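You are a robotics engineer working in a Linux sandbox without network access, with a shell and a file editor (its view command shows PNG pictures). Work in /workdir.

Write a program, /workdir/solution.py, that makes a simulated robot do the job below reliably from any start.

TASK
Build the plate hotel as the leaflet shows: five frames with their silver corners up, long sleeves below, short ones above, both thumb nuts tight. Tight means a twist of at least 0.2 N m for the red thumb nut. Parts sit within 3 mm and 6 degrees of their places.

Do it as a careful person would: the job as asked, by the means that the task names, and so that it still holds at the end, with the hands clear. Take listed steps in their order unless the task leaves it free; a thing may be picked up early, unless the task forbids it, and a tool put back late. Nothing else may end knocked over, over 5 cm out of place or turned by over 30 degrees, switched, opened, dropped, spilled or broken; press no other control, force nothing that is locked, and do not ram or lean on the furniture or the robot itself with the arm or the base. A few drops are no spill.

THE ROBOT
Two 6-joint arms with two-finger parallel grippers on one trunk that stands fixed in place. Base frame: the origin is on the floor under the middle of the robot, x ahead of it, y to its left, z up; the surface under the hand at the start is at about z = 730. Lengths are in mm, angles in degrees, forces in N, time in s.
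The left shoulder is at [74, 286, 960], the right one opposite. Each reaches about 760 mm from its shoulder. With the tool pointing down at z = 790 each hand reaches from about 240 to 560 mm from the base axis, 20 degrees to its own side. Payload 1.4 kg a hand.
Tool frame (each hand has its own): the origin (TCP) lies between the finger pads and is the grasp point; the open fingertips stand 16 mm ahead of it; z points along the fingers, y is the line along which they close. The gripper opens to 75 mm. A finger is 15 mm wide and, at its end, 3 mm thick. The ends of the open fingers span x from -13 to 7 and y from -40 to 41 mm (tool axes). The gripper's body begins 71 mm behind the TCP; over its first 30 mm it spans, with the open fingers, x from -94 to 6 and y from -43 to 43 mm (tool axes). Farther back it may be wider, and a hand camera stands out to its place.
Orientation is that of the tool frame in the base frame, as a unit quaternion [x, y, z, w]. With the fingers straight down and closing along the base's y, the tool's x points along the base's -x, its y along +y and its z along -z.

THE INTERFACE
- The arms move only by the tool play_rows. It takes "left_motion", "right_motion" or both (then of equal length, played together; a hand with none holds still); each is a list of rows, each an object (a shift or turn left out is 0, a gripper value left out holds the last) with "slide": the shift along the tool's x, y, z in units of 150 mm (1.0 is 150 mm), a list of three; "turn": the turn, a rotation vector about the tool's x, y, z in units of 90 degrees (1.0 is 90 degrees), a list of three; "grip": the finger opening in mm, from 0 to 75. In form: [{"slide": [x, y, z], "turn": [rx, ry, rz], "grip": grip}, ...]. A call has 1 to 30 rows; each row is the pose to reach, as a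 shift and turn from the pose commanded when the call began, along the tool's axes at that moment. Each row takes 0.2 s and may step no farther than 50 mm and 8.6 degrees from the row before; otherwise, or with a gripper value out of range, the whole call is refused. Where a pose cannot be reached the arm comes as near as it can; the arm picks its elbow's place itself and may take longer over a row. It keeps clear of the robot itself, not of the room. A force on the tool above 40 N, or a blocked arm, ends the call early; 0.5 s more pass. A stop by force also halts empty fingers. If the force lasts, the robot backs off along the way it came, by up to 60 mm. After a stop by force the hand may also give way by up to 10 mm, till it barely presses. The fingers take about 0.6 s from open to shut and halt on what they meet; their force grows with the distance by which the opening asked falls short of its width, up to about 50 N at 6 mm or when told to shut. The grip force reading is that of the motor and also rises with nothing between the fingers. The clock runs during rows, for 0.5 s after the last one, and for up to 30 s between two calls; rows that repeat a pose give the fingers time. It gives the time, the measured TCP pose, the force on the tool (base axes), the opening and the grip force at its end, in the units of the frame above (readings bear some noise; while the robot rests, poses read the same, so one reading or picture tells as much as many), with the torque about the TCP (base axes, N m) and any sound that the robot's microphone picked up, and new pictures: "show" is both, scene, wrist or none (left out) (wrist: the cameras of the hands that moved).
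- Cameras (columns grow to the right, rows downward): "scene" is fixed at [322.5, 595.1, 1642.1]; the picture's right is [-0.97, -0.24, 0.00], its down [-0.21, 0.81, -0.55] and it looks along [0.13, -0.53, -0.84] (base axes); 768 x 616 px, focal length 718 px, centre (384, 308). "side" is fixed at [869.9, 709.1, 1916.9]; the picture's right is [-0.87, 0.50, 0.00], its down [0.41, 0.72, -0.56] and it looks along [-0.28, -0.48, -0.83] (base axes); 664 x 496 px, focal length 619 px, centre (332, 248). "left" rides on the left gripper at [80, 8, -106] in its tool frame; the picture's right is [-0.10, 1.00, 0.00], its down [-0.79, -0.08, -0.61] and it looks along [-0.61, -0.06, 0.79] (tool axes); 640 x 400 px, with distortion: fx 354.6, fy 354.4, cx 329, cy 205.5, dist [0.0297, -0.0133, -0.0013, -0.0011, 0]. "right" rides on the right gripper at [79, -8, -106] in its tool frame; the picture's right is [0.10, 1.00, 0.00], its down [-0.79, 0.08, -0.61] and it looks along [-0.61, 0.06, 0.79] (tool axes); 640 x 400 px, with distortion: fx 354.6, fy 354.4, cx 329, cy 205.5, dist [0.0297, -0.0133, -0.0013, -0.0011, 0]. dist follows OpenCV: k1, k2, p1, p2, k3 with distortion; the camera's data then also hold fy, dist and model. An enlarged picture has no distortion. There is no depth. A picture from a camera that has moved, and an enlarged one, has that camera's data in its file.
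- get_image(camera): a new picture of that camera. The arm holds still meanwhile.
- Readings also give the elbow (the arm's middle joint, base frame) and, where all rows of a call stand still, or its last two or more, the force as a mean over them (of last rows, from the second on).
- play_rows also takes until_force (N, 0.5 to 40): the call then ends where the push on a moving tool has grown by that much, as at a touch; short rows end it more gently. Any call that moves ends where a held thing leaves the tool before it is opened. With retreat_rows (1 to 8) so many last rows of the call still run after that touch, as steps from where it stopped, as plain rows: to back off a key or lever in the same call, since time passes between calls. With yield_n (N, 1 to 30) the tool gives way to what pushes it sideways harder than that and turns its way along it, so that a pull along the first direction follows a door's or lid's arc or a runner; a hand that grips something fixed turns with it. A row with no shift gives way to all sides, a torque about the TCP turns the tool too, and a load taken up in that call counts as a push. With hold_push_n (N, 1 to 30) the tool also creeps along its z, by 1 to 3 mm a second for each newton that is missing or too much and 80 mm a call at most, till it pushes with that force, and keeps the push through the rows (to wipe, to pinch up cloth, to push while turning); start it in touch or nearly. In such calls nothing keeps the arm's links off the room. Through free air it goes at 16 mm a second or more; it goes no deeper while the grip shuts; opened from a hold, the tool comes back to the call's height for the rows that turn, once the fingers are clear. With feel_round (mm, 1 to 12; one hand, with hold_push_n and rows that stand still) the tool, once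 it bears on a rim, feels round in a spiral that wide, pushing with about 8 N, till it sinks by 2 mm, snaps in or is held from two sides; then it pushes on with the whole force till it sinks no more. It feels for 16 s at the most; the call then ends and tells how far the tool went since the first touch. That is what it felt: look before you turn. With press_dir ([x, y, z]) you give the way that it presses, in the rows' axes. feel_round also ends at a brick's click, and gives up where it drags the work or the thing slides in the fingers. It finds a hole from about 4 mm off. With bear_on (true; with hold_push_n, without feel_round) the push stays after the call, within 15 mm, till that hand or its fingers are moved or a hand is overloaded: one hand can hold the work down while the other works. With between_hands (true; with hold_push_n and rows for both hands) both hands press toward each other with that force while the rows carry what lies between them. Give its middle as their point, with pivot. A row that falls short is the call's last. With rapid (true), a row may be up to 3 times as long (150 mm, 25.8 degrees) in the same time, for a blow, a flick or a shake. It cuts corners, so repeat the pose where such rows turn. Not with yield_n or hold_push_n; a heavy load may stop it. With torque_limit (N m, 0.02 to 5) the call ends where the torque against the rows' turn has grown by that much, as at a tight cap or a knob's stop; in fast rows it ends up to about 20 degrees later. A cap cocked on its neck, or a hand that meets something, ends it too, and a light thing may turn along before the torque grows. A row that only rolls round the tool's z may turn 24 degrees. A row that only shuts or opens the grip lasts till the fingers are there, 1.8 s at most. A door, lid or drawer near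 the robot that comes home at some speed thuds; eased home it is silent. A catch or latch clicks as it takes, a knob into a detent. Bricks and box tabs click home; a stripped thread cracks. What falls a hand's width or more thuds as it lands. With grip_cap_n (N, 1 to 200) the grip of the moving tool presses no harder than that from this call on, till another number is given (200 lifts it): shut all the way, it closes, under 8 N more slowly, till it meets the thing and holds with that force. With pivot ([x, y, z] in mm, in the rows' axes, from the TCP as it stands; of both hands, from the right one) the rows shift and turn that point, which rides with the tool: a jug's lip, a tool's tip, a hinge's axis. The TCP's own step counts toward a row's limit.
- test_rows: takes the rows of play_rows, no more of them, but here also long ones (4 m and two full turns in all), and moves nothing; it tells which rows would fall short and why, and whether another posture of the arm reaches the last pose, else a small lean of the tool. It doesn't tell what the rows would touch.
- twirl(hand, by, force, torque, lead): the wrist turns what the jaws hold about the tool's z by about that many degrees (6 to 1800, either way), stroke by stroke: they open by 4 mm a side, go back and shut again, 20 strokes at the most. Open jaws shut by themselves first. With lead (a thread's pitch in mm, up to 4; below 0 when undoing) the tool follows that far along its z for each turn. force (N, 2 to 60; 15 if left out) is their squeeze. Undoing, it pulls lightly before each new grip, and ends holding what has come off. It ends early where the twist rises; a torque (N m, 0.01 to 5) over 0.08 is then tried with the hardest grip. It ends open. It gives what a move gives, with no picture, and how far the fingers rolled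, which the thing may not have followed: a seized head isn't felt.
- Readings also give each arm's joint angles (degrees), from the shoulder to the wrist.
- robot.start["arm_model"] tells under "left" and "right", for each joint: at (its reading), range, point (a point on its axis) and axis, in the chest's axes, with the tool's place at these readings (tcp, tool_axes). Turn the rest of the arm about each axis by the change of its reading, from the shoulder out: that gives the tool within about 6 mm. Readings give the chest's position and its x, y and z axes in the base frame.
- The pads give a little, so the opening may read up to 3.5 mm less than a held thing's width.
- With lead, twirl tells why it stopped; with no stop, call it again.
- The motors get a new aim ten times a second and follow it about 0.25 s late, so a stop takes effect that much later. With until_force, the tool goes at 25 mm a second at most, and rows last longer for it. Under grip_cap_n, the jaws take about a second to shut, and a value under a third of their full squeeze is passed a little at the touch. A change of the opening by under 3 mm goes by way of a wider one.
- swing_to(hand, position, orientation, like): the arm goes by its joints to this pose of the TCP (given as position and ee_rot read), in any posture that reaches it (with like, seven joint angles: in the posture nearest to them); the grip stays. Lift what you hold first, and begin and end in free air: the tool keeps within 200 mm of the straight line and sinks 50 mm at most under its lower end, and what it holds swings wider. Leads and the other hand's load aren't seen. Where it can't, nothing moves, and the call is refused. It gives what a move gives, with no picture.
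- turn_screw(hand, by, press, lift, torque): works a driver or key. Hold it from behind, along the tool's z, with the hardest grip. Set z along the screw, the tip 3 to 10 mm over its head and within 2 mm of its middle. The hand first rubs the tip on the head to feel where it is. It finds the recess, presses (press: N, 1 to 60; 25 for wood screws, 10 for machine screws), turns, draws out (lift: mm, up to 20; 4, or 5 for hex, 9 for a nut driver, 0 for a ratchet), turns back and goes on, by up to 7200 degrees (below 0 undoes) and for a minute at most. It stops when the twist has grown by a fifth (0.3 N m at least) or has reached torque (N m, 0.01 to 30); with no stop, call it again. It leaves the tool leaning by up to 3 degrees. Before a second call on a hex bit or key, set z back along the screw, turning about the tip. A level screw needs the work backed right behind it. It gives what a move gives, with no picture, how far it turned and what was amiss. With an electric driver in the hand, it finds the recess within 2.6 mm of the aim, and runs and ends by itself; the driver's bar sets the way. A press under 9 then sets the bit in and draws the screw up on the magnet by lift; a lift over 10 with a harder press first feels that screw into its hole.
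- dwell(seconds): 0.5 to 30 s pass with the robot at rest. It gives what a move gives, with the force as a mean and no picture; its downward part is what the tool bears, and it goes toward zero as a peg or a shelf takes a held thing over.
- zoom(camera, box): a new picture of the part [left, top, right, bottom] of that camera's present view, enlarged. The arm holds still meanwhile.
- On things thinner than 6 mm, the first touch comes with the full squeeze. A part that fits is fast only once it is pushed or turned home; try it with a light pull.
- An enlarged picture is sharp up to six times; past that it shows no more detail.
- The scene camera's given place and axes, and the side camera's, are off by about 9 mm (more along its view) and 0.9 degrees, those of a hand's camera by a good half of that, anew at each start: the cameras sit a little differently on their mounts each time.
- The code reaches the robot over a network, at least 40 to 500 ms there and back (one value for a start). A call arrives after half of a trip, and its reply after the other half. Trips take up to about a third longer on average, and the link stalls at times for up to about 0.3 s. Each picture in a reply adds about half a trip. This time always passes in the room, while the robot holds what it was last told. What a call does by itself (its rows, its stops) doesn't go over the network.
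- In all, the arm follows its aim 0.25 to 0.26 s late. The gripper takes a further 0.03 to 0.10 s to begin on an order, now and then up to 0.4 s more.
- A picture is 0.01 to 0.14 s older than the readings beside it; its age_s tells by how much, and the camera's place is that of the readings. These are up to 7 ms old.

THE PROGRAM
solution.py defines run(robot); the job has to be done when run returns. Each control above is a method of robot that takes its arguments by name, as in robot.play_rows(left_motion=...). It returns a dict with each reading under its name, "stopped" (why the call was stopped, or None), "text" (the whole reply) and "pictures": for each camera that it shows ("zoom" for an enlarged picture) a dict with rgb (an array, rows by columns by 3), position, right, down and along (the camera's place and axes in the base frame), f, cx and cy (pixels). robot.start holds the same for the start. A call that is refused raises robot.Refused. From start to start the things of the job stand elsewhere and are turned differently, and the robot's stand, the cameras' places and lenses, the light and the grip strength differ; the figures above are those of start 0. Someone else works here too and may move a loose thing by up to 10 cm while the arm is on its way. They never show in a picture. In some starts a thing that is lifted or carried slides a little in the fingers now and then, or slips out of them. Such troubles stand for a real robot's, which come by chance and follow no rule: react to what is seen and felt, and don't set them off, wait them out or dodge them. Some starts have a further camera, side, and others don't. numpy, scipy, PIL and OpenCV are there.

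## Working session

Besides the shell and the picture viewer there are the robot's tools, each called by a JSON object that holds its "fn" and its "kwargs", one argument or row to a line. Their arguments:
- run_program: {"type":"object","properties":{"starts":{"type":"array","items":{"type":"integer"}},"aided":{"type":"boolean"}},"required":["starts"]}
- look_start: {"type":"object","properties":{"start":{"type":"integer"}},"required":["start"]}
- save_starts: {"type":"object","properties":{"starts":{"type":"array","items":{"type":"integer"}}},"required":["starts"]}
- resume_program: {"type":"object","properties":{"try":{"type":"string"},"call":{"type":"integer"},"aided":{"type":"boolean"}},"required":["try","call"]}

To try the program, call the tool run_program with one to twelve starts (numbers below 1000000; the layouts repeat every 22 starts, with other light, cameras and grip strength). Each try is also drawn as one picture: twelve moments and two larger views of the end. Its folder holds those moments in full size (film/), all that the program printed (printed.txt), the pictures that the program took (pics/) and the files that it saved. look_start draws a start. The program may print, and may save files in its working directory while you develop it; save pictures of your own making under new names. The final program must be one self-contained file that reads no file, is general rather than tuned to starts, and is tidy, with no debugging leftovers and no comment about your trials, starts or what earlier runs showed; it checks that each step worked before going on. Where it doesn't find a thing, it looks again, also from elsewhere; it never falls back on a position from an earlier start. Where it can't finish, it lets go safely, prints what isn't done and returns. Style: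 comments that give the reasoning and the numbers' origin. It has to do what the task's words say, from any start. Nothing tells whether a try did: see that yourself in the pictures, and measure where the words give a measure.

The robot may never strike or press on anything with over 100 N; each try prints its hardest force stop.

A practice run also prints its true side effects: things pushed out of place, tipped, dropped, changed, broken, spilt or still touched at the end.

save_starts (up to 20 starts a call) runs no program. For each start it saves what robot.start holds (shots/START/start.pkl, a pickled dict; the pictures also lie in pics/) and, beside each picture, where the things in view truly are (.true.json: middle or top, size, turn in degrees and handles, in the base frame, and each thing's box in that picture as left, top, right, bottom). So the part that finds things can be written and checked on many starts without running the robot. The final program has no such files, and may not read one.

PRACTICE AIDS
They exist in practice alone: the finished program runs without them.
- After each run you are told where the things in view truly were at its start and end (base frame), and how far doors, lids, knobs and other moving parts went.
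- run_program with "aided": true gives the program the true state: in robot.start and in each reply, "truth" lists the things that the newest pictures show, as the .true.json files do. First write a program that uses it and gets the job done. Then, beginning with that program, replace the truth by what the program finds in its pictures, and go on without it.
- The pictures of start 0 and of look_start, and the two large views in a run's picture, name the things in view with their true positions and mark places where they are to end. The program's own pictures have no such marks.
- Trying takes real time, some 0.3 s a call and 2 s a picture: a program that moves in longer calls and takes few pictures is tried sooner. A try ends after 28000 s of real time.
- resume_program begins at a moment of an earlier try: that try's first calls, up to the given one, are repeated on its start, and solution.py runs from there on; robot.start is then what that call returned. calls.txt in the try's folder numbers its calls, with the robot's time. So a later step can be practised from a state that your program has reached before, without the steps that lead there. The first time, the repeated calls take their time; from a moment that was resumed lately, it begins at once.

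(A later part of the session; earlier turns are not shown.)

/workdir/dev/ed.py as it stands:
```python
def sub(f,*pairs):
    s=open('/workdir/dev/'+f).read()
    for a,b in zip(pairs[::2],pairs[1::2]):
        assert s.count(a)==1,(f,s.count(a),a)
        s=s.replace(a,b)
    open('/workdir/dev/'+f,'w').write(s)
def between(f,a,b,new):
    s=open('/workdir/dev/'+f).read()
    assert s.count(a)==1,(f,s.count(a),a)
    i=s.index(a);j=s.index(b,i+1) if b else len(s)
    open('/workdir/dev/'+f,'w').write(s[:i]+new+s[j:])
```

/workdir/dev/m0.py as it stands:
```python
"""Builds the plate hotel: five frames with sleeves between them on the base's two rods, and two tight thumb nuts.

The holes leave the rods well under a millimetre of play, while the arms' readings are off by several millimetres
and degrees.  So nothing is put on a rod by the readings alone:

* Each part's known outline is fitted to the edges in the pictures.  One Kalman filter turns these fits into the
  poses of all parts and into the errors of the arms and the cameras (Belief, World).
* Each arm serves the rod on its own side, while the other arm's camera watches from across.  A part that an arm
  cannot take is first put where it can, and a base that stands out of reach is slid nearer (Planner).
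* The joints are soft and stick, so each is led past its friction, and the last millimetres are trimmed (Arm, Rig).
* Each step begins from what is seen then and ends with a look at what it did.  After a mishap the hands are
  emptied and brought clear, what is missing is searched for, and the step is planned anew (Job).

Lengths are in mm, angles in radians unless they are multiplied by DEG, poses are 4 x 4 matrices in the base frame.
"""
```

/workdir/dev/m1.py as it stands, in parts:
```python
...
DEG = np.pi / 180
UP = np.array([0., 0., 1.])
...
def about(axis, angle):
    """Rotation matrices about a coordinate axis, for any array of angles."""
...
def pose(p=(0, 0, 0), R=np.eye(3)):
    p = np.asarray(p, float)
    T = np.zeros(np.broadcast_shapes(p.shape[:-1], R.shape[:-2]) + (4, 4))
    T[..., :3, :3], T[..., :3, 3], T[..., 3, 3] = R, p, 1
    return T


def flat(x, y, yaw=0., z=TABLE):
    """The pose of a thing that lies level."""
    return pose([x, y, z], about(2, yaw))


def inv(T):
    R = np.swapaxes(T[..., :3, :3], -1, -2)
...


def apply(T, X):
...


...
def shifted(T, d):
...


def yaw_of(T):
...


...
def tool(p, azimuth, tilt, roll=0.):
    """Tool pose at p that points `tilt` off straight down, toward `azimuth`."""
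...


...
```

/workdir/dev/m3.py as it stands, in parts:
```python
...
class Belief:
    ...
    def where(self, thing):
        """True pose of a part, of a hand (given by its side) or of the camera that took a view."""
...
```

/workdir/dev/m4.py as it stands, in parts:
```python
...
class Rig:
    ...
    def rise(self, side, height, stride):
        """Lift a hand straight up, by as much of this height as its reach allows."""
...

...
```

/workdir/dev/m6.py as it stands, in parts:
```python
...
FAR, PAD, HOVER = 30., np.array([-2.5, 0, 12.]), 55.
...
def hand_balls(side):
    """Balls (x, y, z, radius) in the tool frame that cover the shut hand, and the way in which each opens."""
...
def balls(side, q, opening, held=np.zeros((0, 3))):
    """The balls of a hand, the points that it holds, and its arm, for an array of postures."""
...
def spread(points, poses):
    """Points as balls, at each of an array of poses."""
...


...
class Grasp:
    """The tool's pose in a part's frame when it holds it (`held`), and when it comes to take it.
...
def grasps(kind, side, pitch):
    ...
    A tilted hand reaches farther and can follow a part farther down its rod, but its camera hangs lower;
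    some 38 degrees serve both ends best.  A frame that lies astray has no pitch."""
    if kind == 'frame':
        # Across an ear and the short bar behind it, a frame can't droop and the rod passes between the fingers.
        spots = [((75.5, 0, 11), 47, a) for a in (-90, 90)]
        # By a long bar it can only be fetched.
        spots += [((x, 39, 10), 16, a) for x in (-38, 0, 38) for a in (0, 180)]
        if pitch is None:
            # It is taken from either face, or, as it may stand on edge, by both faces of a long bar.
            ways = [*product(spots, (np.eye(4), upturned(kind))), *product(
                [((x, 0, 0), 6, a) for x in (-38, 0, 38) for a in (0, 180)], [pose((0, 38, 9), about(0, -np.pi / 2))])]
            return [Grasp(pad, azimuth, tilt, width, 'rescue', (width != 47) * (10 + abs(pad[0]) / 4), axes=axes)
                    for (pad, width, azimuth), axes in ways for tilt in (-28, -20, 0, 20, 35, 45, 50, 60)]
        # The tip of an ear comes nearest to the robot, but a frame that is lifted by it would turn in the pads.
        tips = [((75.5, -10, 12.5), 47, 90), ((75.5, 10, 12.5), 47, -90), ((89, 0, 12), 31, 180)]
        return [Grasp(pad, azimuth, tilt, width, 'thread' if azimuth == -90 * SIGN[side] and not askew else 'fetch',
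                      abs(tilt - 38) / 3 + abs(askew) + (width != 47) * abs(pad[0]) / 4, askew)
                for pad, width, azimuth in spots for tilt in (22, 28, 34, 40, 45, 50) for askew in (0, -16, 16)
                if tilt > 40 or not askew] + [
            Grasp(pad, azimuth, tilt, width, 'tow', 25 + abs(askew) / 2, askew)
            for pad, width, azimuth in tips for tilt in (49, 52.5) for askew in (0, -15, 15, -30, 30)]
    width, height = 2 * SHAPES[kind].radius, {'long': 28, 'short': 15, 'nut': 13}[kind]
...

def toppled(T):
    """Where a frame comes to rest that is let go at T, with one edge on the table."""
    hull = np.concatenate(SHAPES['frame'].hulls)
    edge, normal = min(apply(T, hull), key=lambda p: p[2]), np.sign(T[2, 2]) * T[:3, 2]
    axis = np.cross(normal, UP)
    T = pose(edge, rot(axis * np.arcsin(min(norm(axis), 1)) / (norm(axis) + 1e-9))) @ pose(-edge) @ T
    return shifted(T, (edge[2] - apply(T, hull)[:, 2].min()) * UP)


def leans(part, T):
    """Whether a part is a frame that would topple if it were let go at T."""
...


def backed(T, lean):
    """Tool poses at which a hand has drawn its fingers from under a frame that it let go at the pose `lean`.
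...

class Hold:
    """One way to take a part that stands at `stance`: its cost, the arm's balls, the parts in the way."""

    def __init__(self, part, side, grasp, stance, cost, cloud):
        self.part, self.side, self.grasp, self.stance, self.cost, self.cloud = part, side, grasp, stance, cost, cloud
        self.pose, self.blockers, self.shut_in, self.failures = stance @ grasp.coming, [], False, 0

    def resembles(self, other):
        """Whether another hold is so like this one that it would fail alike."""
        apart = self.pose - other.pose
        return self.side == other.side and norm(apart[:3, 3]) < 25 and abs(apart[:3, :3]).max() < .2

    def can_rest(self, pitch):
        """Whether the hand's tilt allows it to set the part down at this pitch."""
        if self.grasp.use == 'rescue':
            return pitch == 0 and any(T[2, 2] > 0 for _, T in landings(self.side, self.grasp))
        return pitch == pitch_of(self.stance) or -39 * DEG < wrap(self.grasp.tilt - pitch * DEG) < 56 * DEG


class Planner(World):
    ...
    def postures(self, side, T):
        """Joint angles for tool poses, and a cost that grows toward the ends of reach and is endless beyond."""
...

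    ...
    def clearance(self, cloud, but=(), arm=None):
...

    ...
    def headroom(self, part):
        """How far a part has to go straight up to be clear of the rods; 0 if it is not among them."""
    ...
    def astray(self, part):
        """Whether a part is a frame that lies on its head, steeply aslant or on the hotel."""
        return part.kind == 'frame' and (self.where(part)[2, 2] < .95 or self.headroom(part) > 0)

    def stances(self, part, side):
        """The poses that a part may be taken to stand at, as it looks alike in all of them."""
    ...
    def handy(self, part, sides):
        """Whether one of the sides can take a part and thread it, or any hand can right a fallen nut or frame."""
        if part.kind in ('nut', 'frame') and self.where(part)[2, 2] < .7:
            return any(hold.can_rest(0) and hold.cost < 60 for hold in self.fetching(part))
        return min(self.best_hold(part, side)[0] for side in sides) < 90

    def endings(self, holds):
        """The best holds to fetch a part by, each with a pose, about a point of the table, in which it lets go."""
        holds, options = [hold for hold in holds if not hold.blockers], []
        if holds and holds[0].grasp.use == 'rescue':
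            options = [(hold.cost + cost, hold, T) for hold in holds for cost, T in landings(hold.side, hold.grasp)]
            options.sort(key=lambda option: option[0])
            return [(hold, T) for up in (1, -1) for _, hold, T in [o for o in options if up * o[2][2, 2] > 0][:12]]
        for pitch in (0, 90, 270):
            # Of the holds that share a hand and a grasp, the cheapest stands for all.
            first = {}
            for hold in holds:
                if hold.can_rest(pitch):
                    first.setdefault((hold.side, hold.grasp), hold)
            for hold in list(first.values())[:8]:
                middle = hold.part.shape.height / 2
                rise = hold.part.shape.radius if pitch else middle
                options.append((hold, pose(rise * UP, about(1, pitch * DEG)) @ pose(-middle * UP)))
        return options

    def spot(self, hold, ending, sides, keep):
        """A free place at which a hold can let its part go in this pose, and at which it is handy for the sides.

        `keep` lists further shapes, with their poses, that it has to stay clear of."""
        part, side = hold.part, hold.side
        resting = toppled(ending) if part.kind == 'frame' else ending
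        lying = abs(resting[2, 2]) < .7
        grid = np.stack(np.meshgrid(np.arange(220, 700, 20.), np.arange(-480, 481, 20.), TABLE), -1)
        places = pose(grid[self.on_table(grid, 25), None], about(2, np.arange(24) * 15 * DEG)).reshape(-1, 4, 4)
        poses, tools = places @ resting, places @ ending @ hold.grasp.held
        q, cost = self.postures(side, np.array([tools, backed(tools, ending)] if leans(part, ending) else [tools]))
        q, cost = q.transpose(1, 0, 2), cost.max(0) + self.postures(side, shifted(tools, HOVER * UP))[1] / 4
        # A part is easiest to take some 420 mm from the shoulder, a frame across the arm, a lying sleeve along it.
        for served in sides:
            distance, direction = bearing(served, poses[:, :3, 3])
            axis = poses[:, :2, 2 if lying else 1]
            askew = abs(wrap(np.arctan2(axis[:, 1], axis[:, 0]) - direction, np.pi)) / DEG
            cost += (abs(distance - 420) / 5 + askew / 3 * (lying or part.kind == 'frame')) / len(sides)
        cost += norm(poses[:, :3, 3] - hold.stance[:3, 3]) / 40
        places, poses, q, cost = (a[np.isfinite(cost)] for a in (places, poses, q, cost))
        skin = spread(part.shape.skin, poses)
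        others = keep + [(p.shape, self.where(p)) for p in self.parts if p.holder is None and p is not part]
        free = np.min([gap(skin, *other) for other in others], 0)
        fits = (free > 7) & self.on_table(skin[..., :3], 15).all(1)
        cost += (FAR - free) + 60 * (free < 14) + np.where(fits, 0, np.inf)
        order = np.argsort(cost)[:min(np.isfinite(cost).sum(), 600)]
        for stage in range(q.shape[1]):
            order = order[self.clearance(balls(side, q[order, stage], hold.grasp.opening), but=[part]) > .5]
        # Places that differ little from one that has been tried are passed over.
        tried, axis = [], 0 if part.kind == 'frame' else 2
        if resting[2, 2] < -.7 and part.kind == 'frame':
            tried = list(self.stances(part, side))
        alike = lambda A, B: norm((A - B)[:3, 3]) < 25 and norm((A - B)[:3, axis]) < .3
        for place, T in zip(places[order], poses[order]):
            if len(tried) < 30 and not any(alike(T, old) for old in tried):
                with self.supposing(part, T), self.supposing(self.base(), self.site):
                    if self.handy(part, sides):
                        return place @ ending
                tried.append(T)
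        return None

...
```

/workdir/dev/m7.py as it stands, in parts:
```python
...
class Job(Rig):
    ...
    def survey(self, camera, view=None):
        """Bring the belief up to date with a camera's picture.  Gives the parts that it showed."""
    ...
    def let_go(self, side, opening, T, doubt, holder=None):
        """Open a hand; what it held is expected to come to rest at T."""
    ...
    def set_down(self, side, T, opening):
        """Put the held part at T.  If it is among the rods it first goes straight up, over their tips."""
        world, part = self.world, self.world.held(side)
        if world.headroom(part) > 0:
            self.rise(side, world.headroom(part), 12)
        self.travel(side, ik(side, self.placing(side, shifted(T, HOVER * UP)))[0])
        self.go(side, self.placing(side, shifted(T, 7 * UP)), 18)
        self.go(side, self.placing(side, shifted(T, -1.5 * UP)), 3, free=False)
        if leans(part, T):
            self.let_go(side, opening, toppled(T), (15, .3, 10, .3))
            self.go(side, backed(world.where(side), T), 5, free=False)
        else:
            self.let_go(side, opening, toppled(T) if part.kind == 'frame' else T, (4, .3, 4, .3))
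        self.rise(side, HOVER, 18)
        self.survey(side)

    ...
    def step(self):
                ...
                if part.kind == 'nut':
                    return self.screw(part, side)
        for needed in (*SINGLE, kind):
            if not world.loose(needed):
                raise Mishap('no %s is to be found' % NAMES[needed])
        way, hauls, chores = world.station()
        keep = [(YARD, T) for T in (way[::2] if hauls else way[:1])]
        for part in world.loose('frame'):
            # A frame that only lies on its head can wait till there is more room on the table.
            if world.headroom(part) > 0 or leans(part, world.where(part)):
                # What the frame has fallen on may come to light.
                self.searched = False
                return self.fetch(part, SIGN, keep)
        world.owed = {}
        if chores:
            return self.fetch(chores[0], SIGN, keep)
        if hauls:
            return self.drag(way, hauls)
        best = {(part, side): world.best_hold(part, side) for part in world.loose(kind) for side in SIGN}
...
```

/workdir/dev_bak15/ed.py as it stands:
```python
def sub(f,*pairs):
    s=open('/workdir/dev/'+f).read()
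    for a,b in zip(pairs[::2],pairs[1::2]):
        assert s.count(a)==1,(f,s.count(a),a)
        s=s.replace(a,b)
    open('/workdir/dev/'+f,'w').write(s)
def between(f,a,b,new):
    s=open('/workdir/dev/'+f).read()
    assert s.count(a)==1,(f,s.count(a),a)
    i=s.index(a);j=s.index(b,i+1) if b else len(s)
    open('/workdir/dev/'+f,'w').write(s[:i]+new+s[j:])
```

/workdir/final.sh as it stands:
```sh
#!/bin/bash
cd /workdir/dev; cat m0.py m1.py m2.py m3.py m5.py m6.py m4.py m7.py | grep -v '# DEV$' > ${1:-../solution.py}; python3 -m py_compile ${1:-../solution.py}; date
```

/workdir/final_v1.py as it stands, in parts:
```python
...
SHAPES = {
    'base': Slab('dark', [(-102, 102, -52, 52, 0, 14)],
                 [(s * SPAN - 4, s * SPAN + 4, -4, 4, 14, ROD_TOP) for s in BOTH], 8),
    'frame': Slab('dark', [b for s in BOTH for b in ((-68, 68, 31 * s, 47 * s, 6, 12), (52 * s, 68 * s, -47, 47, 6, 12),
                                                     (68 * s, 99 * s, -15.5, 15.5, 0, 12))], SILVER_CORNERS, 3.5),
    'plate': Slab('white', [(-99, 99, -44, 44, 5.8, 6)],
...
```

```bash
cd /workdir; cat dev/m5.py; cat dev/dry.py
```

```text
# ---------------------------------------------------------------- finding things

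# A grid over as much of the table as the arms can reach, at mid height of the flat parts; a frame's bar spans 4 cells.
CELL = 3.5
GROUND = np.stack(np.meshgrid(np.arange(170, 920, CELL), np.arange(-640, 600, CELL), TABLE + 7, indexing='ij'), -1)
GROUND = GROUND[:, :, 0]
# The peg plate lies across the table, right in front of the robot.
PLATE_AREA = (GROUND[..., 0] > 230) & (GROUND[..., 0] < 560) & (abs(GROUND[..., 1]) < 180)


@lru_cache(None)
def stencils(kind):
    """Yaws, and for each a flat part from above: weights that sum to 1 where it is dark, to -1 next to that."""
    shape, steps = SHAPES[kind], np.arange(-38, 39) * CELL
    X = np.stack(np.meshgrid(steps, steps, shape.height, indexing='ij'), -1)[:, :, 0]
    yaws, out = np.arange(84, 97, 2) * DEG if kind == 'plate' else np.arange(24) * np.pi / 24, []
    for yaw in yaws:
        d = shape.distance(X @ about(2, yaw))
        dark, light = d == 0, (d > 3) & (d < 18)
        if kind == 'plate':
            dark = (d > 0) & (d < CELL)
            light = (d < 14) & ~dark
        out.append(np.float32(dark / dark.sum() - light / light.sum()))
    return yaws, out


def flat_guesses(view, eye, hidden, kind):
    """Poses at which the picture, laid onto the table, looks like a flat part of this kind."""
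    X = apply(inv(eye), GROUND)
    uv = view.px(X)
    known = view.inside(uv) & (X[..., 2] > 50) & (sample(np.float32(hidden), uv) == 0)
    if known.sum() < 500:
        return []
    level = sample(view.mix('dark'), uv)
    level = np.uint8(np.where(known, level, np.percentile(level[known], 60)))
    if kind == 'plate':
        # It is hardly lighter than the table, but a thin dark seam runs round it.
        like = np.clip(cv2.morphologyEx(level, cv2.MORPH_BLACKHAT, np.ones((5, 5))) / (level + 1.) / .1, 0, 1)
    else:
        table = cv2.blur(cv2.dilate(cv2.medianBlur(level, 7), np.ones((41, 41))), (41, 41))
        like = np.clip((.75 - level / (table + 1.)) / .25, 0, 1) - .5
    yaws, masks = stencils(kind)
    scores = np.array([cv2.filter2D(np.float32(like * known), -1, mask) for mask in masks])
    best = scores.max(0)
    likely = (best > .25) & PLATE_AREA if kind == 'plate' else best > .55
    peaks = sorted(np.argwhere(likely & (best == cv2.dilate(best, np.ones((17, 17))))), key=lambda p: -best[tuple(p)])
    return [flat(*GROUND[i, j, :2], yaws[scores[:, i, j].argmax()]) for i, j in peaks[:6]]


def blobs(view, colour):
    """Convex outlines of the patches of a colour."""
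    patches = cv2.findContours(view.patches(colour), cv2.RETR_EXTERNAL, cv2.CHAIN_APPROX_NONE)[0]
    return [np.float32(cv2.convexHull(p)[:, 0]) for p in patches if cv2.contourArea(p) > 25]


def barrel_guesses(view, eye, hidden, kind, floor):
    """Resting poses that explain the patches of a small part's colour."""
    shape, found = SHAPES[kind], []
    # A sleeve is alike at both ends; a nut may also lie the other way round, or on its head.
    ring, hull = about(2, np.arange(24) * 15 * DEG), np.concatenate(shape.hulls)
    turns = np.r_[[np.eye(3)], ring[:12] @ about(1, np.pi / 2)]
    turns = np.r_[turns, turns @ about(0, np.pi)] if kind == 'nut' else turns
    for blob in blobs(view, shape.colour):
        moments = cv2.moments(blob)
        middle = np.array([moments['m10'], moments['m01']]) / moments['m00']
        ray, options = eye[:3, :3] @ view.ray(middle), []
        if ray[2] > -.2 or hidden[int(middle[1]), int(middle[0])] or not view.inside(blob, 2).all():
            continue
        # A nut can also rest on the rims of its boss and head, at 43 degrees, but only a close view tells that.
        for R in np.r_[turns, ring @ about(1, 43 * DEG)] if kind == 'nut' and moments['m00'] > 1000 else turns:
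            rise = ((shape.height / 2 * UP - hull) @ R[2]).max()
            at = lambda z: eye[:3, 3] + ray * (z + rise - eye[2, 3]) / ray[2]
            T = pose(at(floor(at(TABLE + 3))) - shape.height / 2 * R[:, 2], R)
            drawn = cv2.convexHull(np.float32(view.px(apply(inv(eye) @ T, hull))))
            common = cv2.intersectConvexConvex(drawn, blob)[0]
            options.append((common / (cv2.contourArea(drawn) + moments['m00'] - common), T))
        # Most parts stand, so standing wins a near tie; the smaller the patch, the less its shape tells.
        overlap, T = max(options, key=lambda o: o[0] + (o[1][2, 2] > .9) * (.02 + 1.5 / np.sqrt(moments['m00'])))
        if overlap > .58:
            found.append(T)
    return found


# The grid in which a frame is sought that lies anyhow, about the place under which it fell.
VOXEL = 5.
SPACE = np.stack(np.meshgrid(*(np.arange(a, b, VOXEL) for a, b in ((-240, 240), (-240, 240), (0, 290))),
                             indexing='ij'), -1)


def swarm(votes):
    """The pose in SPACE at which a frame covers the most votes, and their mean.

    Random poses through the best cells climb the blurred votes in ever smaller steps, and the worst drop out."""
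    X = np.stack(np.meshgrid(np.arange(-96, 97, 6.), np.arange(-42, 43, 6.), 0.), -1).reshape(-1, 3)
    X, random = X[SHAPES['frame'].distance(X + 9 * UP) == 0], np.random.default_rng(0)
    p = SPACE.reshape(-1, 3)[np.argsort(-votes, None)[:1500]]
    R = Rotation.from_quat(random.normal(size=(len(p), 4))).as_matrix()
    p -= np.einsum('nij,nj->ni', R, random.choice(X, len(p)))
    for reach in np.geomspace(25, 1, 12):
        blurred, best = gaussian_filter(votes, reach / VOXEL / 3), np.full(len(p), -np.inf)
        for k in range(9):
            shift, turn = random.normal(size=(2, len(p), 3)) * reach * (k > 0)
            q, Q = p + shift / 2, R @ Rotation.from_rotvec(turn / [60, 140, 140]).as_matrix()
            cells = (X @ Q.transpose(0, 2, 1) + q[:, None] - SPACE[0, 0, 0]) / VOXEL
            score = map_coordinates(blurred, cells.T, order=1, cval=votes.min()).mean(0)
            better = score > best
            p[better], R[better], best[better] = q[better], Q[better], score[better]
        keep = np.argsort(-best)[:int(.7 * len(p))]
        p, R = p[keep], R[keep]
    return pose(p[0], R[0]) @ pose(-9 * UP), best.max()


def settle(sights, T):
    """Fit a frame to the edges in several sights at once.  Gives its pose, and the share of outline that met one."""
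    # The swarm comes within some 4 mm, and is least sure of the turn about the long axis.
    S, floor = np.diag(np.square([4, 4, 4, 8 * DEG, 4 * DEG, 3 * DEG])), np.diag((10 * FLOOR) ** 2)
    for share in (1, .3, .1):
        H, g, met = np.linalg.inv(S), np.zeros(6), []
        for view, eye, hidden, _ in sights:
            fit = Fit(view, SHAPES['frame'], inv(eye) @ T, share * S + floor, hidden, True)
            met.append(fit.sharp)
            if fit.good > .5:
                damp = np.linalg.inv(np.eye(6) + fit.H @ floor)
                H, g = H + damp @ fit.H, g + damp @ (fit.H @ untwist(inv(T) @ eye @ fit.T) + fit.g)
        T = T @ twist(np.linalg.solve(H, g))
    return T, np.mean(met)


# What the leaflet lists.
KIT = {'base': 1, 'frame': 5, 'long': 4, 'short': 4, 'nut': 2}
SINGLE = ('plate', 'base')


class World(Belief):
    """The belief, kept in step with what pictures show: parts turn up, move and vanish.

    A part gains a vote, up to two, with each picture that shows it, loses one with each that should and doesn't,
    and is forgotten at none."""

    def __init__(self, arms):
        super().__init__(arms)
        self.fallen, self.wary, self.mirages, self.owed = {}, False, [], {}

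    def middle(self, part):
        return apply(self.where(part), [0, 0, part.shape.height / 2])

    def lose(self, part):
        """Note that a part has fallen, and from where, so that it may lie anyhow.

        A frame, or a part that was on a rod, is owed: the next one might be put on top of it."""
        self.forget(part)
        self.fallen[part.kind], self.wary = self.middle(part), True
        if part.kind == 'frame' or isinstance(part.holder, Part):
            self.owed[part.kind] = self.count(part.kind) + 1

    def disbelieve(self, part):
        """Forget a part that a close look didn't show.

        From afar, a nut on a rod passes for one on the table behind it, so the camera that found the part
        isn't believed again about that place."""
        self.forget(part)
        self.mirages.append((self.middle(part), part.finder))

    def count(self, kind):
        return sum(p.kind == kind for p in self.parts)

    def missing(self):
        """The kinds of which fewer are known than there should be."""
        return [kind for kind, count in {'plate': 1, **KIT}.items() if self.count(kind) < count]

    def room(self):
        """The peg plate's place, by which the table and all around it are known; None till it is found."""
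        plates = [self.where(plate) for plate in self.loose('plate')]
        return flat(*plates[0][:2, 3], wrap(yaw_of(plates[0]) + np.pi / 2, np.pi)) if plates else None

    def on_table(self, p, margin=0.):
        """The table as measured from the peg plate, less the corner in which the leaflet stands."""
        x, y, _ = np.moveaxis(apply(inv(self.room()), p), -1, 0)
        return (x > margin - 125) & (abs(y) < 490 - margin) & (x < np.where(y > -130 - margin, 335, 500) - margin)

    def floor(self, p):
        """Height of what lies under a point: the table, or the top of a flat thing."""
        return max([TABLE] + [TABLE + part.shape.height for part in self.loose(*SINGLE)
                              if (abs(apply(inv(self.where(part)), p)[:2]) < part.shape.bounds[:2, 1]).all()])

    def survey(self, view):
        """Measure all parts in a view, and look for new ones.  Gives the parts that it showed."""
        eye, seen = self.where(view), []
        # Large near parts go first: they set the camera's pose right for the small ones.
        for part in sorted(self.parts, key=lambda p: (p.shape.colour != 'dark', norm(self.middle(p) - eye[:3, 3]))):
            if part.holder is None or part.holder in SIGN:
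                fit = self.see(view, part)
                if fit.taken or fit.share > .35 and self.trace_down(view, part):
                    seen.append(part)
                    part.votes = min(part.votes + 1, 2)
                elif fit.share > .6 and seen and part.holder is None:
                    part.votes = max(part.votes - 1, 0)
        for kind in ('plate', *KIT):
            if kind not in SINGLE or not any(p in seen or p.votes == 2 for p in self.loose(kind)):
                seen += self.discover(view, kind, seen)
        self.parts = [p for p in self.parts if p.votes > 0 or p.kind in SINGLE]
        return seen

    def trace_down(self, view, part):
        """Whether a loose part is seen near where it was believed to be: a flat one may have been pushed,
        a small one may lean on an edge.

        Seen at under 22 degrees, dark parts run into each other, and a wide search would take one edge for another."""
        line, small = self.where(view)[:3, 3] - self.where(part)[:3, 3], isinstance(part.shape, Barrel)
        if part.holder is not None or part.kind == 'plate' or not small and line[2] < np.sin(22 * DEG) * norm(line):
            return False
        before = self.P.copy()
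        self.loosen(part, *((3, 2, 3, 12) if small else (12, .5, 7, .05)))
        seen = self.see(view, part, .75).taken
        self.P = self.P if seen else before
        return seen

    def discover(self, view, kind, seen):
        """Add the parts of a kind that a view shows besides those seen; each replaces what was thought to be there."""
        eye, found, small = self.where(view), [], isinstance(SHAPES[kind], Barrel)
        known = [p for p in self.parts if p.kind != 'plate' and (p in seen or p.holder is not None)]
        hidden = np.isfinite(self.depths(view, [p for p in known if p.shape.colour == SHAPES[kind].colour]))
        # A part that has fallen may have come to rest on another, higher and aslant.
        up, tilt = (6, 10 if small else 4) if kind in self.fallen else (1.5, 1.5) if small else (.1, .05)

        def replaced(old, T):
            if old in known + found or old.kind in SINGLE:
                return old.kind == kind and kind in SINGLE
            return isinstance(old.shape, Barrel) == small and norm(self.middle(old) - T[:3, 3]) < (20 if small else 70)

        sight = view, eye, hidden, kind
        for T in barrel_guesses(*sight, self.floor) if small else flat_guesses(*sight):
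            if self.room() is not None and not self.on_table(T[:3, 3], -25):
                continue
            if any(norm(T[:3, 3] - place) < 35 and norm(eye[:3, 3] - finder) < 40 for place, finder in self.mirages):
                continue
            part, before = Part(kind, eye[:3, 3]), self.parts
            self.parts = [old for old in before if not replaced(old, T)]
            self.put(part, T, (40, up, 10, tilt))
            if not self.see(view, part, .72, self.doubt(part, 4, max(up, 1), 4, max(tilt, 1))).taken:
                self.parts = before
            elif kind in SINGLE:
                self.restack(part)
                return [part]
            else:
                found.append(part)
        return found

    def restack(self, base):
        """What was stacked on a base that has been found anew goes with it, each part on the rod that it was on."""
        for part in self.stack() if base.kind == 'base' else ():
            if self.where(base)[:3, 0] @ self.where(part.holder)[:3, 0] < 0:
                part.rest = pose(R=about(2, np.pi)) @ part.rest
            part.holder = base

    def stack(self):
        """The parts on the rods, from the base up."""
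        return [p for p in self.parts if isinstance(p.holder, Part)]

    def turned_over(self, view, part):
        """Whether a view fits a part clearly better the other way up; if so, that is believed from now on."""
        T, hidden = self.relation(view, part)[0], self.cover(view, part)
        same, other = (Fit(view, part.shape, T @ turn, self.doubt(part, 3, 1.5, 2, 1.5), hidden, True).sharp
                       for turn in (np.eye(4), upturned(part.kind)))
        say('  way up', part.kind, same, other)  # DEV
        if other > same + .06:
            self.put(part, self.where(part) @ upturned(part.kind), (5, 2, 2, 2))
        return other > same + .06

    def sight(self, view):
        """A view with its place, what hides things in it, and each pixel's vote on whether an unknown frame is there:
        1 if dark, -2 if light, 0 if a known thing covers it."""
        known = np.isfinite(self.depths(view, [p for p in self.parts if p.kind != 'plate']))
        level = view.mix('dark') / np.percentile(view.mix('dark')[~known], 70)
        vote = np.where(known, 0, 3 * np.clip((.6 - level) / .2, 0, 1) - 2)
        return view, self.where(view), self.cover(view, None), np.float32(vote)

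    def fallen_frame(self, sights):
        """The pose of a frame that these sights show besides the known parts, in any attitude; or None."""
        under = np.r_[self.fallen['frame'][:2], TABLE]
        grid, votes = SPACE + under, 0
        for view, eye, _, vote in sights:
            X = apply(inv(eye), grid)
            uv = view.px(X)
            votes = votes + sample(vote, uv) * (view.inside(uv) & (X[..., 2] > 50)) / len(sights)
        # The floor and the leaflet's print are dark too, and no frame can be inside another part.
        free = (votes > -.5) & self.on_table(grid) & self.on_table(grid + [45, 0, 0])
        for part in self.loose('base', 'frame') + self.stack():
            free[free] = part.shape.distance(apply(inv(self.where(part)), grid[free])) > 0
        T, vote = swarm(np.where(free, votes, -.5))
        say('  swarm', vote, T[:3, 3] + under, T[:3, 2])  # DEV
        # Shadows and ill-fitting outlines give up to 0.05; a frame that mostly lies on other dark parts, 0.18.
        if vote < .1:
            return None
        fits = [settle(sights, shifted(T, under) @ turn) for turn in (np.eye(4), upturned('frame'))]
        say('  settled', [(apply(T, 9 * UP), yaw_of(T) / DEG, np.arccos(T[2, 2]) / DEG, met) for T, met in fits])  # DEV
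        return max(fits, key=lambda fit: fit[1])[0]
"""offline dry run: perfect arms, perfect belief"""
from env import *
import io,contextlib
g=build('m1','m2','m3','m5','m6','m4','m7','dbg');globals().update(g)
from lay import layout
g['show']=lambda *a:None
PLATE=[(409,30),(410,30),(410,30),(360,-70),(460,-20),(409,30),(360,30),(409,30),(410,30),(310,30),(409,-20),(360,-20),(409,30),(410,-70),(409,30),(409,30),(410,30),(360,-20),(360,30),(409,-70),(409,-20),(310,30)]
class F: taken=True
class Dry(Job):
    def __init__(s,n,seed=0):
        st=start(n)
        class R: start=st;Refused=KeyboardInterrupt
        super().__init__(R);w=s.world;s.rows=0;s.ev=[];s.worst=99;w.turned_over=lambda *a:False;s.tw=0
        w.see=w.see_rod=lambda *a,**k:F;w.see_fingers=lambda v:F;w.survey=lambda v:list(w.parts);w.slack=lambda side,q:0*q
        w.put(Part('plate'),flat(*PLATE[n%22],np.pi/2),(0,));rng=np.random.default_rng(seed)
        L=layout(n%22);mv=rng.integers(len(L)) if seed else -1
        for i,t in enumerate(L):
            k=KIND[t['name']];c=np.array(t['centre'],float)
            R_=about(2,t['yaw']*DEG)
            if t['tilt']>45: R_=about(2,LY[n%22]*DEG)@about(1,np.pi/2)
            if k=='nut' and NUT: rng2=np.random.default_rng(n+i+NUT[0]);pit=rng2.choice([90,180]);R_=about(2,rng2.uniform(0,7))@about(1,pit*DEG);c[2]+=5.6*(pit==90);s.ev.append('[nut%d]'%pit)
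            p=Part(k);w.put(p,pose(c-R_[:,2]*HALFH[k],R_),(0,))
            if i==mv: moved=p
        s.ready=False;w.forget=lambda p:None
        if 'OVER' in os.environ:
            for p in w.loose('frame')[:2]: w.put(p,w.where(p)@upturned('frame'),(0,))
        if 'SHIFT' in os.environ:
            for p in w.parts: w.put(p,shifted(w.where(p),np.r_[eval(os.environ['SHIFT']),0]),(0,))
        if seed:
            for _ in range(200):
                a=rng.uniform(0,7);T=shifted(w.where(moved),rng.uniform(50,100)*np.array([np.cos(a),np.sin(a),0]));T[2,3]-=w.floor(w.middle(moved))-TABLE if moved.kind!='base' else 0
                if w.on_table(apply(T,moved.shape.skin),15).all() and all(gap(spread(moved.shape.skin,T[None]),TOWER if o.kind=='base' else o.shape,w.where(o))[0]>12 and (moved.kind!='base' or gap(spread(o.shape.skin,w.where(o)[None]),TOWER,T)[0]>12) for o in w.parts if o is not moved) and min(bearing(x,T[:3,3])[0] for x in SIGN)<max(690,min(bearing(x,w.where(moved)[:3,3])[0] for x in SIGN)):
                    w.put(moved,T,(0,));s.ev.append('[%s>%d,%d]'%(moved.kind,*T[:2,3]));break
    def get_ready(s):
        s.park(*SIGN)
        for side in SIGN:
            for place in LOOKOUTS: s.look_from(side,place)
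            s.park(side)
    def attempt(s,a):
        ok=super().attempt(a)
        if not ok:
            s.ev.append('!')
            if s.ev.count('!')>4: raise SystemExit
        return ok
    def turn(s,side,held,foot,a,b,**o):
        super().turn(side,held,foot,a,b,**o);s.reply={**s.reply,side+'_wrist_torque':[0,0,.4*(s.arms[side].opening<30 and foot<202.1)]}
    def screw(s,nut,side): s.width=27.2;super().screw(nut,side)
    def take_charge(s,side): s.arms[side].astray=False
    def look(s,c): return s.views[c]
    def zoom(s,c,*a): return s.views[c]
    def follow(s,paths,grip=None,free=True,**o):
        for side,p in paths.items():
            p=np.array(p);s.rows+=len(p)+4
            if (p<LOW).any() or (p>HIGH).any(): say('LIMIT',side,(p.min(0)/DEG,p.max(0)/DEG));s.ev.append('LIMIT')
            s.arms[side].q=s.arms[side].command=p[-1]
            if grip is not None: s.arms[side].opening=grip
        NOW[0]=s.rows*.2
    def grip(s,sides,opening,**o):
        for side in sides: s.arms[side].opening=opening or s.width
    def jiggle(s,*a): pass
    def lower(s,*a): pass
    def nudge(s,side,step): s.arms[side].q=s.arms[side].q+step
    def take(s,h,*a): s.width=h.grasp.width;s.ev.append('%s%s%d'%(h.side[0].upper(),h.part.kind[0],round(np.arccos(-(h.stance@h.grasp.coming)[2,2])/DEG)));super().take(h,*a)
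    def set_down(s,*a): s.ev[-1]='('+s.ev[-1]+')';super().set_down(*a)
    def drag(s,way,h): T=way[-1];s.width=8;s.ev.append('BASE%d,%d,%d@%d,%d'%(*T[:2,3],yaw_of(T)/DEG,h[0].pad[2],h[1].pad[2]));super().drag(way,h)
NUT=[int(os.environ['NUT'])] if 'NUT' in os.environ else []
LY={0:0,1:0,6:0,12:0}
def lying_yaws():
    for n in LY:
        s=start(n+22 if n==12 else n);arms={k:Arm(k,s) for k in SIGN};B=World(arms);V={k:View(k,p) for k,p in s['pictures'].items()}
        for k in SIGN: B.mounts[k]=inv(arms[k].read_pose)@V[k].given;B.see_fingers(V[k])
        for k in ('scene','side','left','right'):
            if k in V: B.survey(V[k])
        print(n,[(p.kind,np.arctan2(*B.where(p)[1::-1,2])/DEG) for p in B.parts if abs(B.where(p)[2,2])<.7])
if __name__=='__main__':
    if sys.argv[1]=='y': lying_yaws();sys.exit()
    for a in sys.argv[1:]:
        n,seed=(list(map(int,a.split(':')))+[0])[:2];g['OUT'][0]=open('/tmp/dry_%s.txt'%a,'w');t0=time.time();j=Dry(n,seed);buf=io.StringIO()
        try:
            with contextlib.redirect_stdout(buf): j.build()
        except SystemExit: pass
        print(a,'OK' if len(j.tight)==2 else 'FAIL',' '.join(set(l.split(':')[1] for l in buf.getvalue().splitlines())),'%ds cpu%d'%(j.rows*.2,time.time()-t0),' '.join(j.ev),flush=True)
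```

```bash
cd /workdir/dev; cp m6.py /tmp/m6_flip.py; cp m7.py /tmp/m7_flip.py; cat > /tmp/e.py <<'EOF'
from ed import *
between('m6.py', "            # It is taken from either face, or", "        # The tip of an ear comes nearest",
'''            # It is taken from its silver face or, as it may stand on edge, by both faces of a long bar.
            ways = [(spot, np.eye(4)) for spot in spots] + [
                (((x, 0, 0), 6, a), pose((0, 38, 9), about(0, -np.pi / 2))) for x in (-38, 0, 38) for a in (0, 180)]
            return [Grasp(pad, azimuth, tilt, width, 'rescue', (width != 47) * (10 + abs(pad[0]) / 4), axes=axes)
                    for (pad, width, azimuth), axes in ways for tilt in (-20, 0, 20, 35, 45, 50, 60)]
''')
between('m6.py', "def toppled(T):", "class Hold:",
'''def levelled(T):
    """Where a frame comes to rest that is let go at T, a little aslant with one edge on the table."""
    return flat(*T[:2, 3], yaw_of(T))


@lru_cache(None)
def landings(side, grasp):
    """The best poses, about a point of the table, in which a hand can let a rescued frame go; each with its cost.

    Up to a lean of 18 degrees the frame drops flat; a steeper one may catch on the finger in its window."""
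    tilt, roll = (a.ravel() * DEG for a in np.meshgrid(np.arange(-35, 76, 5), np.arange(-90, 91, 7.5)))
    T = tool((0, 0, 0), 0, tilt, roll) @ inv(grasp.held)
    low = spread(np.concatenate(SHAPES['frame'].hulls), T)[..., 2].min(1)
    T = shifted(T, np.outer(-low, UP) - T[:, :3, 3] * [1, 1, 0])
    hand = hand_balls(side)[0] + hand_balls(side)[1] * grasp.opening
    clear = (spread(hand[:, :3], T @ grasp.held)[..., 2] - hand[:, 3]).min(1) > 1
    lean = np.arccos(T[:, 2, 2].clip(-1, 1)) / DEG
    cost = lean / 4 + T[:, 2, 3] / 4 + abs(roll) / DEG / 10
    return [(cost[i], T[i]) for i in cost.argsort() if clear[i] and lean[i] < 18][:3]


''')
sub('m6.py', "return pitch == 0 and any(T[2, 2] > 0 for _, T in landings(self.side, self.grasp))", "return pitch == 0 and bool(landings(self.side, self.grasp))")
sub('m6.py', '''            options.sort(key=lambda option: option[0])
            return [(hold, T) for up in (1, -1) for _, hold, T in [o for o in options if up * o[2][2, 2] > 0][:12]]
''', '''            return [option[1:] for option in sorted(options, key=lambda option: option[0])[:12]]
''')
sub('m6.py', "resting = toppled(ending) if part.kind == 'frame' else ending", "resting = levelled(ending) if part.kind == 'frame' else ending")
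EOF
PYTHONPATH=. python3 /tmp/e.py; grep -n -A4 '^def flat' m1.py; grep -n -A40 'def spot' ../final_v1.py | sed -n 1,45p; grep -n -A16 'def set_down' ../final_v1.py; grep -n -A6 'def handy' ../final_v1.py
```

```text
40:def flat(x, y, yaw=0., z=TABLE):
41-    """The pose of a thing that lies level."""
42-    return pose([x, y, z], about(2, yaw))
43-
44-
1443:    def spot(self, hold, pitch, sides, keep):
1444-        """A free place at which this hold can set its part down at a pitch, and at which it is handy for the sides.
1445-
1446-        `keep` lists further shapes, with their poses, that it has to stay clear of."""
1447-        part, side, lying = hold.part, hold.side, pitch % 180
1448-        rise = part.shape.radius if lying else part.shape.height / 2
1449-        grid = np.stack(np.meshgrid(np.arange(220, 700, 20.), np.arange(-480, 481, 20.), TABLE + rise), -1)
1450-        poses = pose(grid[self.on_table(grid, 25), None], about(2, np.arange(24) * 15 * DEG) @ about(1, pitch * DEG))
1451-        poses = poses.reshape(-1, 4, 4) @ pose(-part.shape.height / 2 * UP)
1452-        q, cost = self.postures(side, poses @ hold.grasp.held)
1453-        cost += self.postures(side, pose(HOVER * UP) @ poses @ hold.grasp.held)[1] / 4
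1454-        # A part is easiest to take some 420 mm from the shoulder, a frame across the arm, a lying sleeve along it.
1455-        for served in sides:
1456-            distance, direction = bearing(served, poses[:, :3, 3])
1457-            axis = poses[:, :2, 2 if lying else 1]
1458-            askew = abs(wrap(np.arctan2(axis[:, 1], axis[:, 0]) - direction, np.pi)) / DEG
1459-            cost += (abs(distance - 420) / 5 + askew / 3 * bool(lying or part.kind == 'frame')) / len(sides)
1460-        cost += norm(poses[:, :3, 3] - hold.stance[:3, 3]) / 40
1461-        poses, q, cost = (a[np.isfinite(cost)] for a in (poses, q, cost))
1462-        skin = spread(part.shape.skin, poses)
1463-        others = keep + [(p.shape, self.where(p)) for p in self.parts if p.holder is None and p is not part]
1464-        free = np.min([gap(skin, *other) for other in others], 0)
1465-        fits = (free > 7) & self.on_table(skin[..., :3], 15).all(1)
1466-        cost += (FAR - free) + 60 * (free < 14) + np.where(fits, 0, np.inf)
1467-        order = np.argsort(cost)[:min(np.isfinite(cost).sum(), 600)]
1468-        order = order[self.clearance(balls(side, q[order], hold.grasp.opening), but=[part]) > .5]
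1469-        # Places that differ little from one that has been tried are passed over.
1470-        tried, axis = [], 0 if part.kind == 'frame' else 2
1471-        alike = lambda A, B: norm((A - B)[:3, 3]) < 25 and norm((A - B)[:3, axis]) < .3
1472-        for T in poses[order]:
1473-            if len(tried) < 30 and not any(alike(T, old) for old in tried):
1474-                with self.supposing(part, T), self.supposing(self.base(), self.site):
1475-                    if self.handy(part, sides):
1476-                        return T
1477-                tried.append(T)
1478-        return None
1479-
1480-    def towing(self, hold):
1481-        """The clearest shift by which a hold can slide its frame 70 mm toward the shoulder."""
1482-        def freedom(shift):
1483-            moves = pose(np.outer([.5, 1], shift))
2006:    def set_down(self, side, T, opening):
2007-        """Put the held part at T.  If it is among the rods it first goes straight up, over their tips."""
2008-        world = self.world
2009-        skin = spread(world.held(side).shape.skin, world.where(world.held(side))[None])
2010-        low = TABLE + ROD_TOP + 15 - skin[..., 2].min()
2011-        if low > 0 and gap(skin, TOWER, world.where(world.base()))[0] < 1:
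2012-            self.rise(side, low, 12)
2013-        self.travel(side, ik(side, self.placing(side, shifted(T, HOVER * UP)))[0])
2014-        self.go(side, self.placing(side, shifted(T, 7 * UP)), 18)
2015-        self.go(side, self.placing(side, shifted(T, -1.5 * UP)), 3, free=False)
2016-        self.let_go(side, opening, T, (4, .3, 4, .3))
2017-        self.rise(side, HOVER, 18)
2018-        self.survey(side)
2019-
2020-    def fetch(self, part, sides, keep):
2021-        """Put a part where it is out of the way and easy to take; what hinders that goes first."""
2022-        world = self.world
1437:    def handy(self, part, sides):
1438-        """Whether one of the sides can take a part and thread it, or any hand can stand a lying nut up."""
1439-        if part.kind == 'nut' and self.where(part)[2, 2] < .7:
1440-            return any(hold.can_rest(0) and hold.cost < 60 for hold in self.fetching(part))
1441-        return min(self.best_hold(part, side)[0] for side in sides) < 90
1442-
1443-    def spot(self, hold, pitch, sides, keep):
```

```bash
cd /workdir/dev; cat > /tmp/e.py <<'EOF'
from ed import *
sub('m6.py', '''def levelled(T):
    """Where a frame comes to rest that is let go at T, a little aslant with one edge on the table."""
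    return flat(*T[:2, 3], yaw_of(T))
''', '''def resting(part, T):
    """Where a part comes to rest that is let go at T: a frame that is a little aslant drops flat."""
    if part.kind != 'frame':
        return T
    return flat(*T[:2, 3], yaw_of(T), apply(T, np.concatenate(part.shape.hulls))[:, 2].min())
''')
sub('m6.py', '''        part, side = hold.part, hold.side
        resting = levelled(ending) if part.kind == 'frame' else ending
        lying = abs(resting[2, 2]) < .7
''', '''        part, side, lying = hold.part, hold.side, abs(ending[2, 2]) < .7
''')
sub('m6.py', '''        poses, tools = places @ resting, places @ ending @ hold.grasp.held
        q, cost = self.postures(side, np.array([tools, backed(tools, ending)] if leans(part, ending) else [tools]))
        q, cost = q.transpose(1, 0, 2), cost.max(0) + self.postures(side, shifted(tools, HOVER * UP))[1] / 4
''', '''        poses, tools = places @ resting(part, ending), places @ ending @ hold.grasp.held
        q, cost = self.postures(side, tools)
        cost += self.postures(side, shifted(tools, HOVER * UP))[1] / 4
''')
sub('m6.py', '''        for stage in range(q.shape[1]):
            order = order[self.clearance(balls(side, q[order, stage], hold.grasp.opening), but=[part]) > .5]
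''', '''        order = order[self.clearance(balls(side, q[order], hold.grasp.opening), but=[part]) > .5]
''')
sub('m6.py', '''        if resting[2, 2] < -.7 and part.kind == 'frame':
            tried = list(self.stances(part, side))
''', '')
sub('m6.py', '''or any hand can right a fallen nut or frame."""
        if part.kind in ('nut', 'frame') and''', '''or any hand can stand a fallen nut up."""
        if part.kind == 'nut' and''')
sub('m6.py', '''"""Whether a part is a frame that lies on its head, steeply aslant or on the hotel."""''', '''"""Whether a part is a frame that lies on the hotel, or more than 18 degrees from level."""''')
between('m7.py', "        if leans(part, T):", "        self.rise(side, HOVER, 18)\n        self.survey(side)\n\n    def fetch",
'''        self.let_go(side, opening, resting(part, T), (4, .3, 4, .3))
''')
sub('m7.py', '''            # A frame that only lies on its head can wait till there is more room on the table.
            if world.headroom(part) > 0 or leans(part, world.where(part)):
''', '''            # No hand can turn over a frame that lies on its head, so such a one is left where it is in no one's way.
            if world.headroom(part) > 0 or abs(world.where(part)[2, 2]) < .95:
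''')
sub('m0.py', '''  emptied and brought clear, what is missing is searched for, and the step is planned anew (Job).
''', '''  emptied and brought clear, what is missing is searched for, a frame that has fallen on the hotel is taken off,
  and the step is planned anew (Job).
''')
EOF
PYTHONPATH=. python3 /tmp/e.py; grep -n 'leans\|toppled\|backed\|levelled' m[0-7].py; awk 'length>120 && !/# DEV$/ {print FILENAME": "FNR": "length}' m[0-7].py; sed -n '/def set_down/,/def fetch/p' m7.py; cat ed.py; python3 -m pyflakes --version 2>&1 | head -1
```

```text
m6.py:288:        The leaflet leans back from somewhere beyond 295 mm."""
m6.py:358:        # The pads set a part straight that leans a little toward one of them; otherwise the hand has to lean with it.
    def set_down(self, side, T, opening):
        """Put the held part at T.  If it is among the rods it first goes straight up, over their tips."""
        world, part = self.world, self.world.held(side)
        if world.headroom(part) > 0:
            self.rise(side, world.headroom(part), 12)
        self.travel(side, ik(side, self.placing(side, shifted(T, HOVER * UP)))[0])
        self.go(side, self.placing(side, shifted(T, 7 * UP)), 18)
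        self.go(side, self.placing(side, shifted(T, -1.5 * UP)), 3, free=False)
        self.let_go(side, opening, resting(part, T), (4, .3, 4, .3))
        self.rise(side, HOVER, 18)
        self.survey(side)

    def fetch(self, part, sides, keep):
def sub(f,*pairs):
    s=open('/workdir/dev/'+f).read()
    for a,b in zip(pairs[::2],pairs[1::2]):
        assert s.count(a)==1,(f,s.count(a),a)
        s=s.replace(a,b)
    open('/workdir/dev/'+f,'w').write(s)
def between(f,a,b,new):
    s=open('/workdir/dev/'+f).read()
    assert s.count(a)==1,(f,s.count(a),a)
    i=s.index(a);j=s.index(b,i+1) if b else len(s)
    open('/workdir/dev/'+f,'w').write(s[:i]+new+s[j:])
python3.13: No module named pyflakes
```

```bash
cd /workdir/dev; cat > /tmp/e.py <<'EOF'
from ed import *
sub('m7.py', '''# No hand can turn over a frame that lies on its head, so such a one is left where it is in no one's way.''',
'''# A frame that lies on the hotel or leans on something goes first.''')
EOF
PYTHONPATH=. python3 /tmp/e.py; export OMP_NUM_THREADS=1; (python3 dry.py 0 1 > /tmp/d1.txt 2>&1 &  OVER=1 python3 dry.py 5 > /tmp/d2.txt 2>&1; python3 dry.py 7 >> /tmp/d2.txt 2>&1; wait); cat /tmp/d1.txt /tmp/d2.txt; echo; grep -h '^[017] ' /tmp/dryA.txt /tmp/dryB.txt; grep -c CRASH /tmp/dry_5.txt; cd ..; ./final.sh; grep -n 'say(\|show(\|DEV' solution.py; wc -l solution.py; diff <(cat final_v1.py) solution.py | grep -c '^[<>]'
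```

```text
0 OK  1279s cpu40 (Ll10) BASE519,60,90@90,90 Lf40 Rl38 Ll38 Lf40 Rl38 Ll0 Rf40 Ls38 Rs38 Lf40 Ls38 Rs38 (Rf50) Rf40 Rn38 Ln38
1 OK  1329s cpu42 (Ls44) (Ll52) Lf40 Ll38 Rl38 Lf40 Ll38 (Rl30) Rl0 Rf40 Ls38 Rs38 Lf40 Rs38 Ls38 (Rf50) Rf40 Rn38 Ln38
5 FAIL  a frame cannot be fetched. 368s cpu31 BASE519,30,-89@90,90 Lf40 Rl38 Ll38 Lf40 Rl38 Ll38 Rf40 Rs38 Ls38 ! ! ! ! !
7 OK  1386s cpu39 BASE554,-60,-72@90,90 Rf40 Rl38 Ll38 Lf50 Rl38 Ll38 Lf50 Ls50 Rs38 Lf50 Ls38 Rs38 (Rf45) Rf40 Rn38 (Rn38) Ln38

0 OK  1279s cpu34 (Ll10) BASE519,60,90@90,90 Lf40 Rl38 Ll38 Lf40 Rl38 Ll0 Rf40 Ls38 Rs38 Lf40 Ls38 Rs38 (Rf50) Rf40 Rn38 Ln38
1 OK  1329s cpu36 (Ls44) (Ll52) Lf40 Ll38 Rl38 Lf40 Ll38 (Rl30) Rl0 Rf40 Ls38 Rs38 Lf40 Rs38 Ls38 (Rf50) Rf40 Rn38 Ln38
7 OK  1386s cpu36 BASE554,-60,-72@90,90 Rf40 Rl38 Ll38 Lf50 Rl38 Ll38 Lf50 Ls50 Rs38 Lf50 Ls38 Rs38 (Rf45) Rf40 Rn38 (Rn38) Ln38
0
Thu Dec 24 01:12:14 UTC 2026
2568 solution.py
344
```

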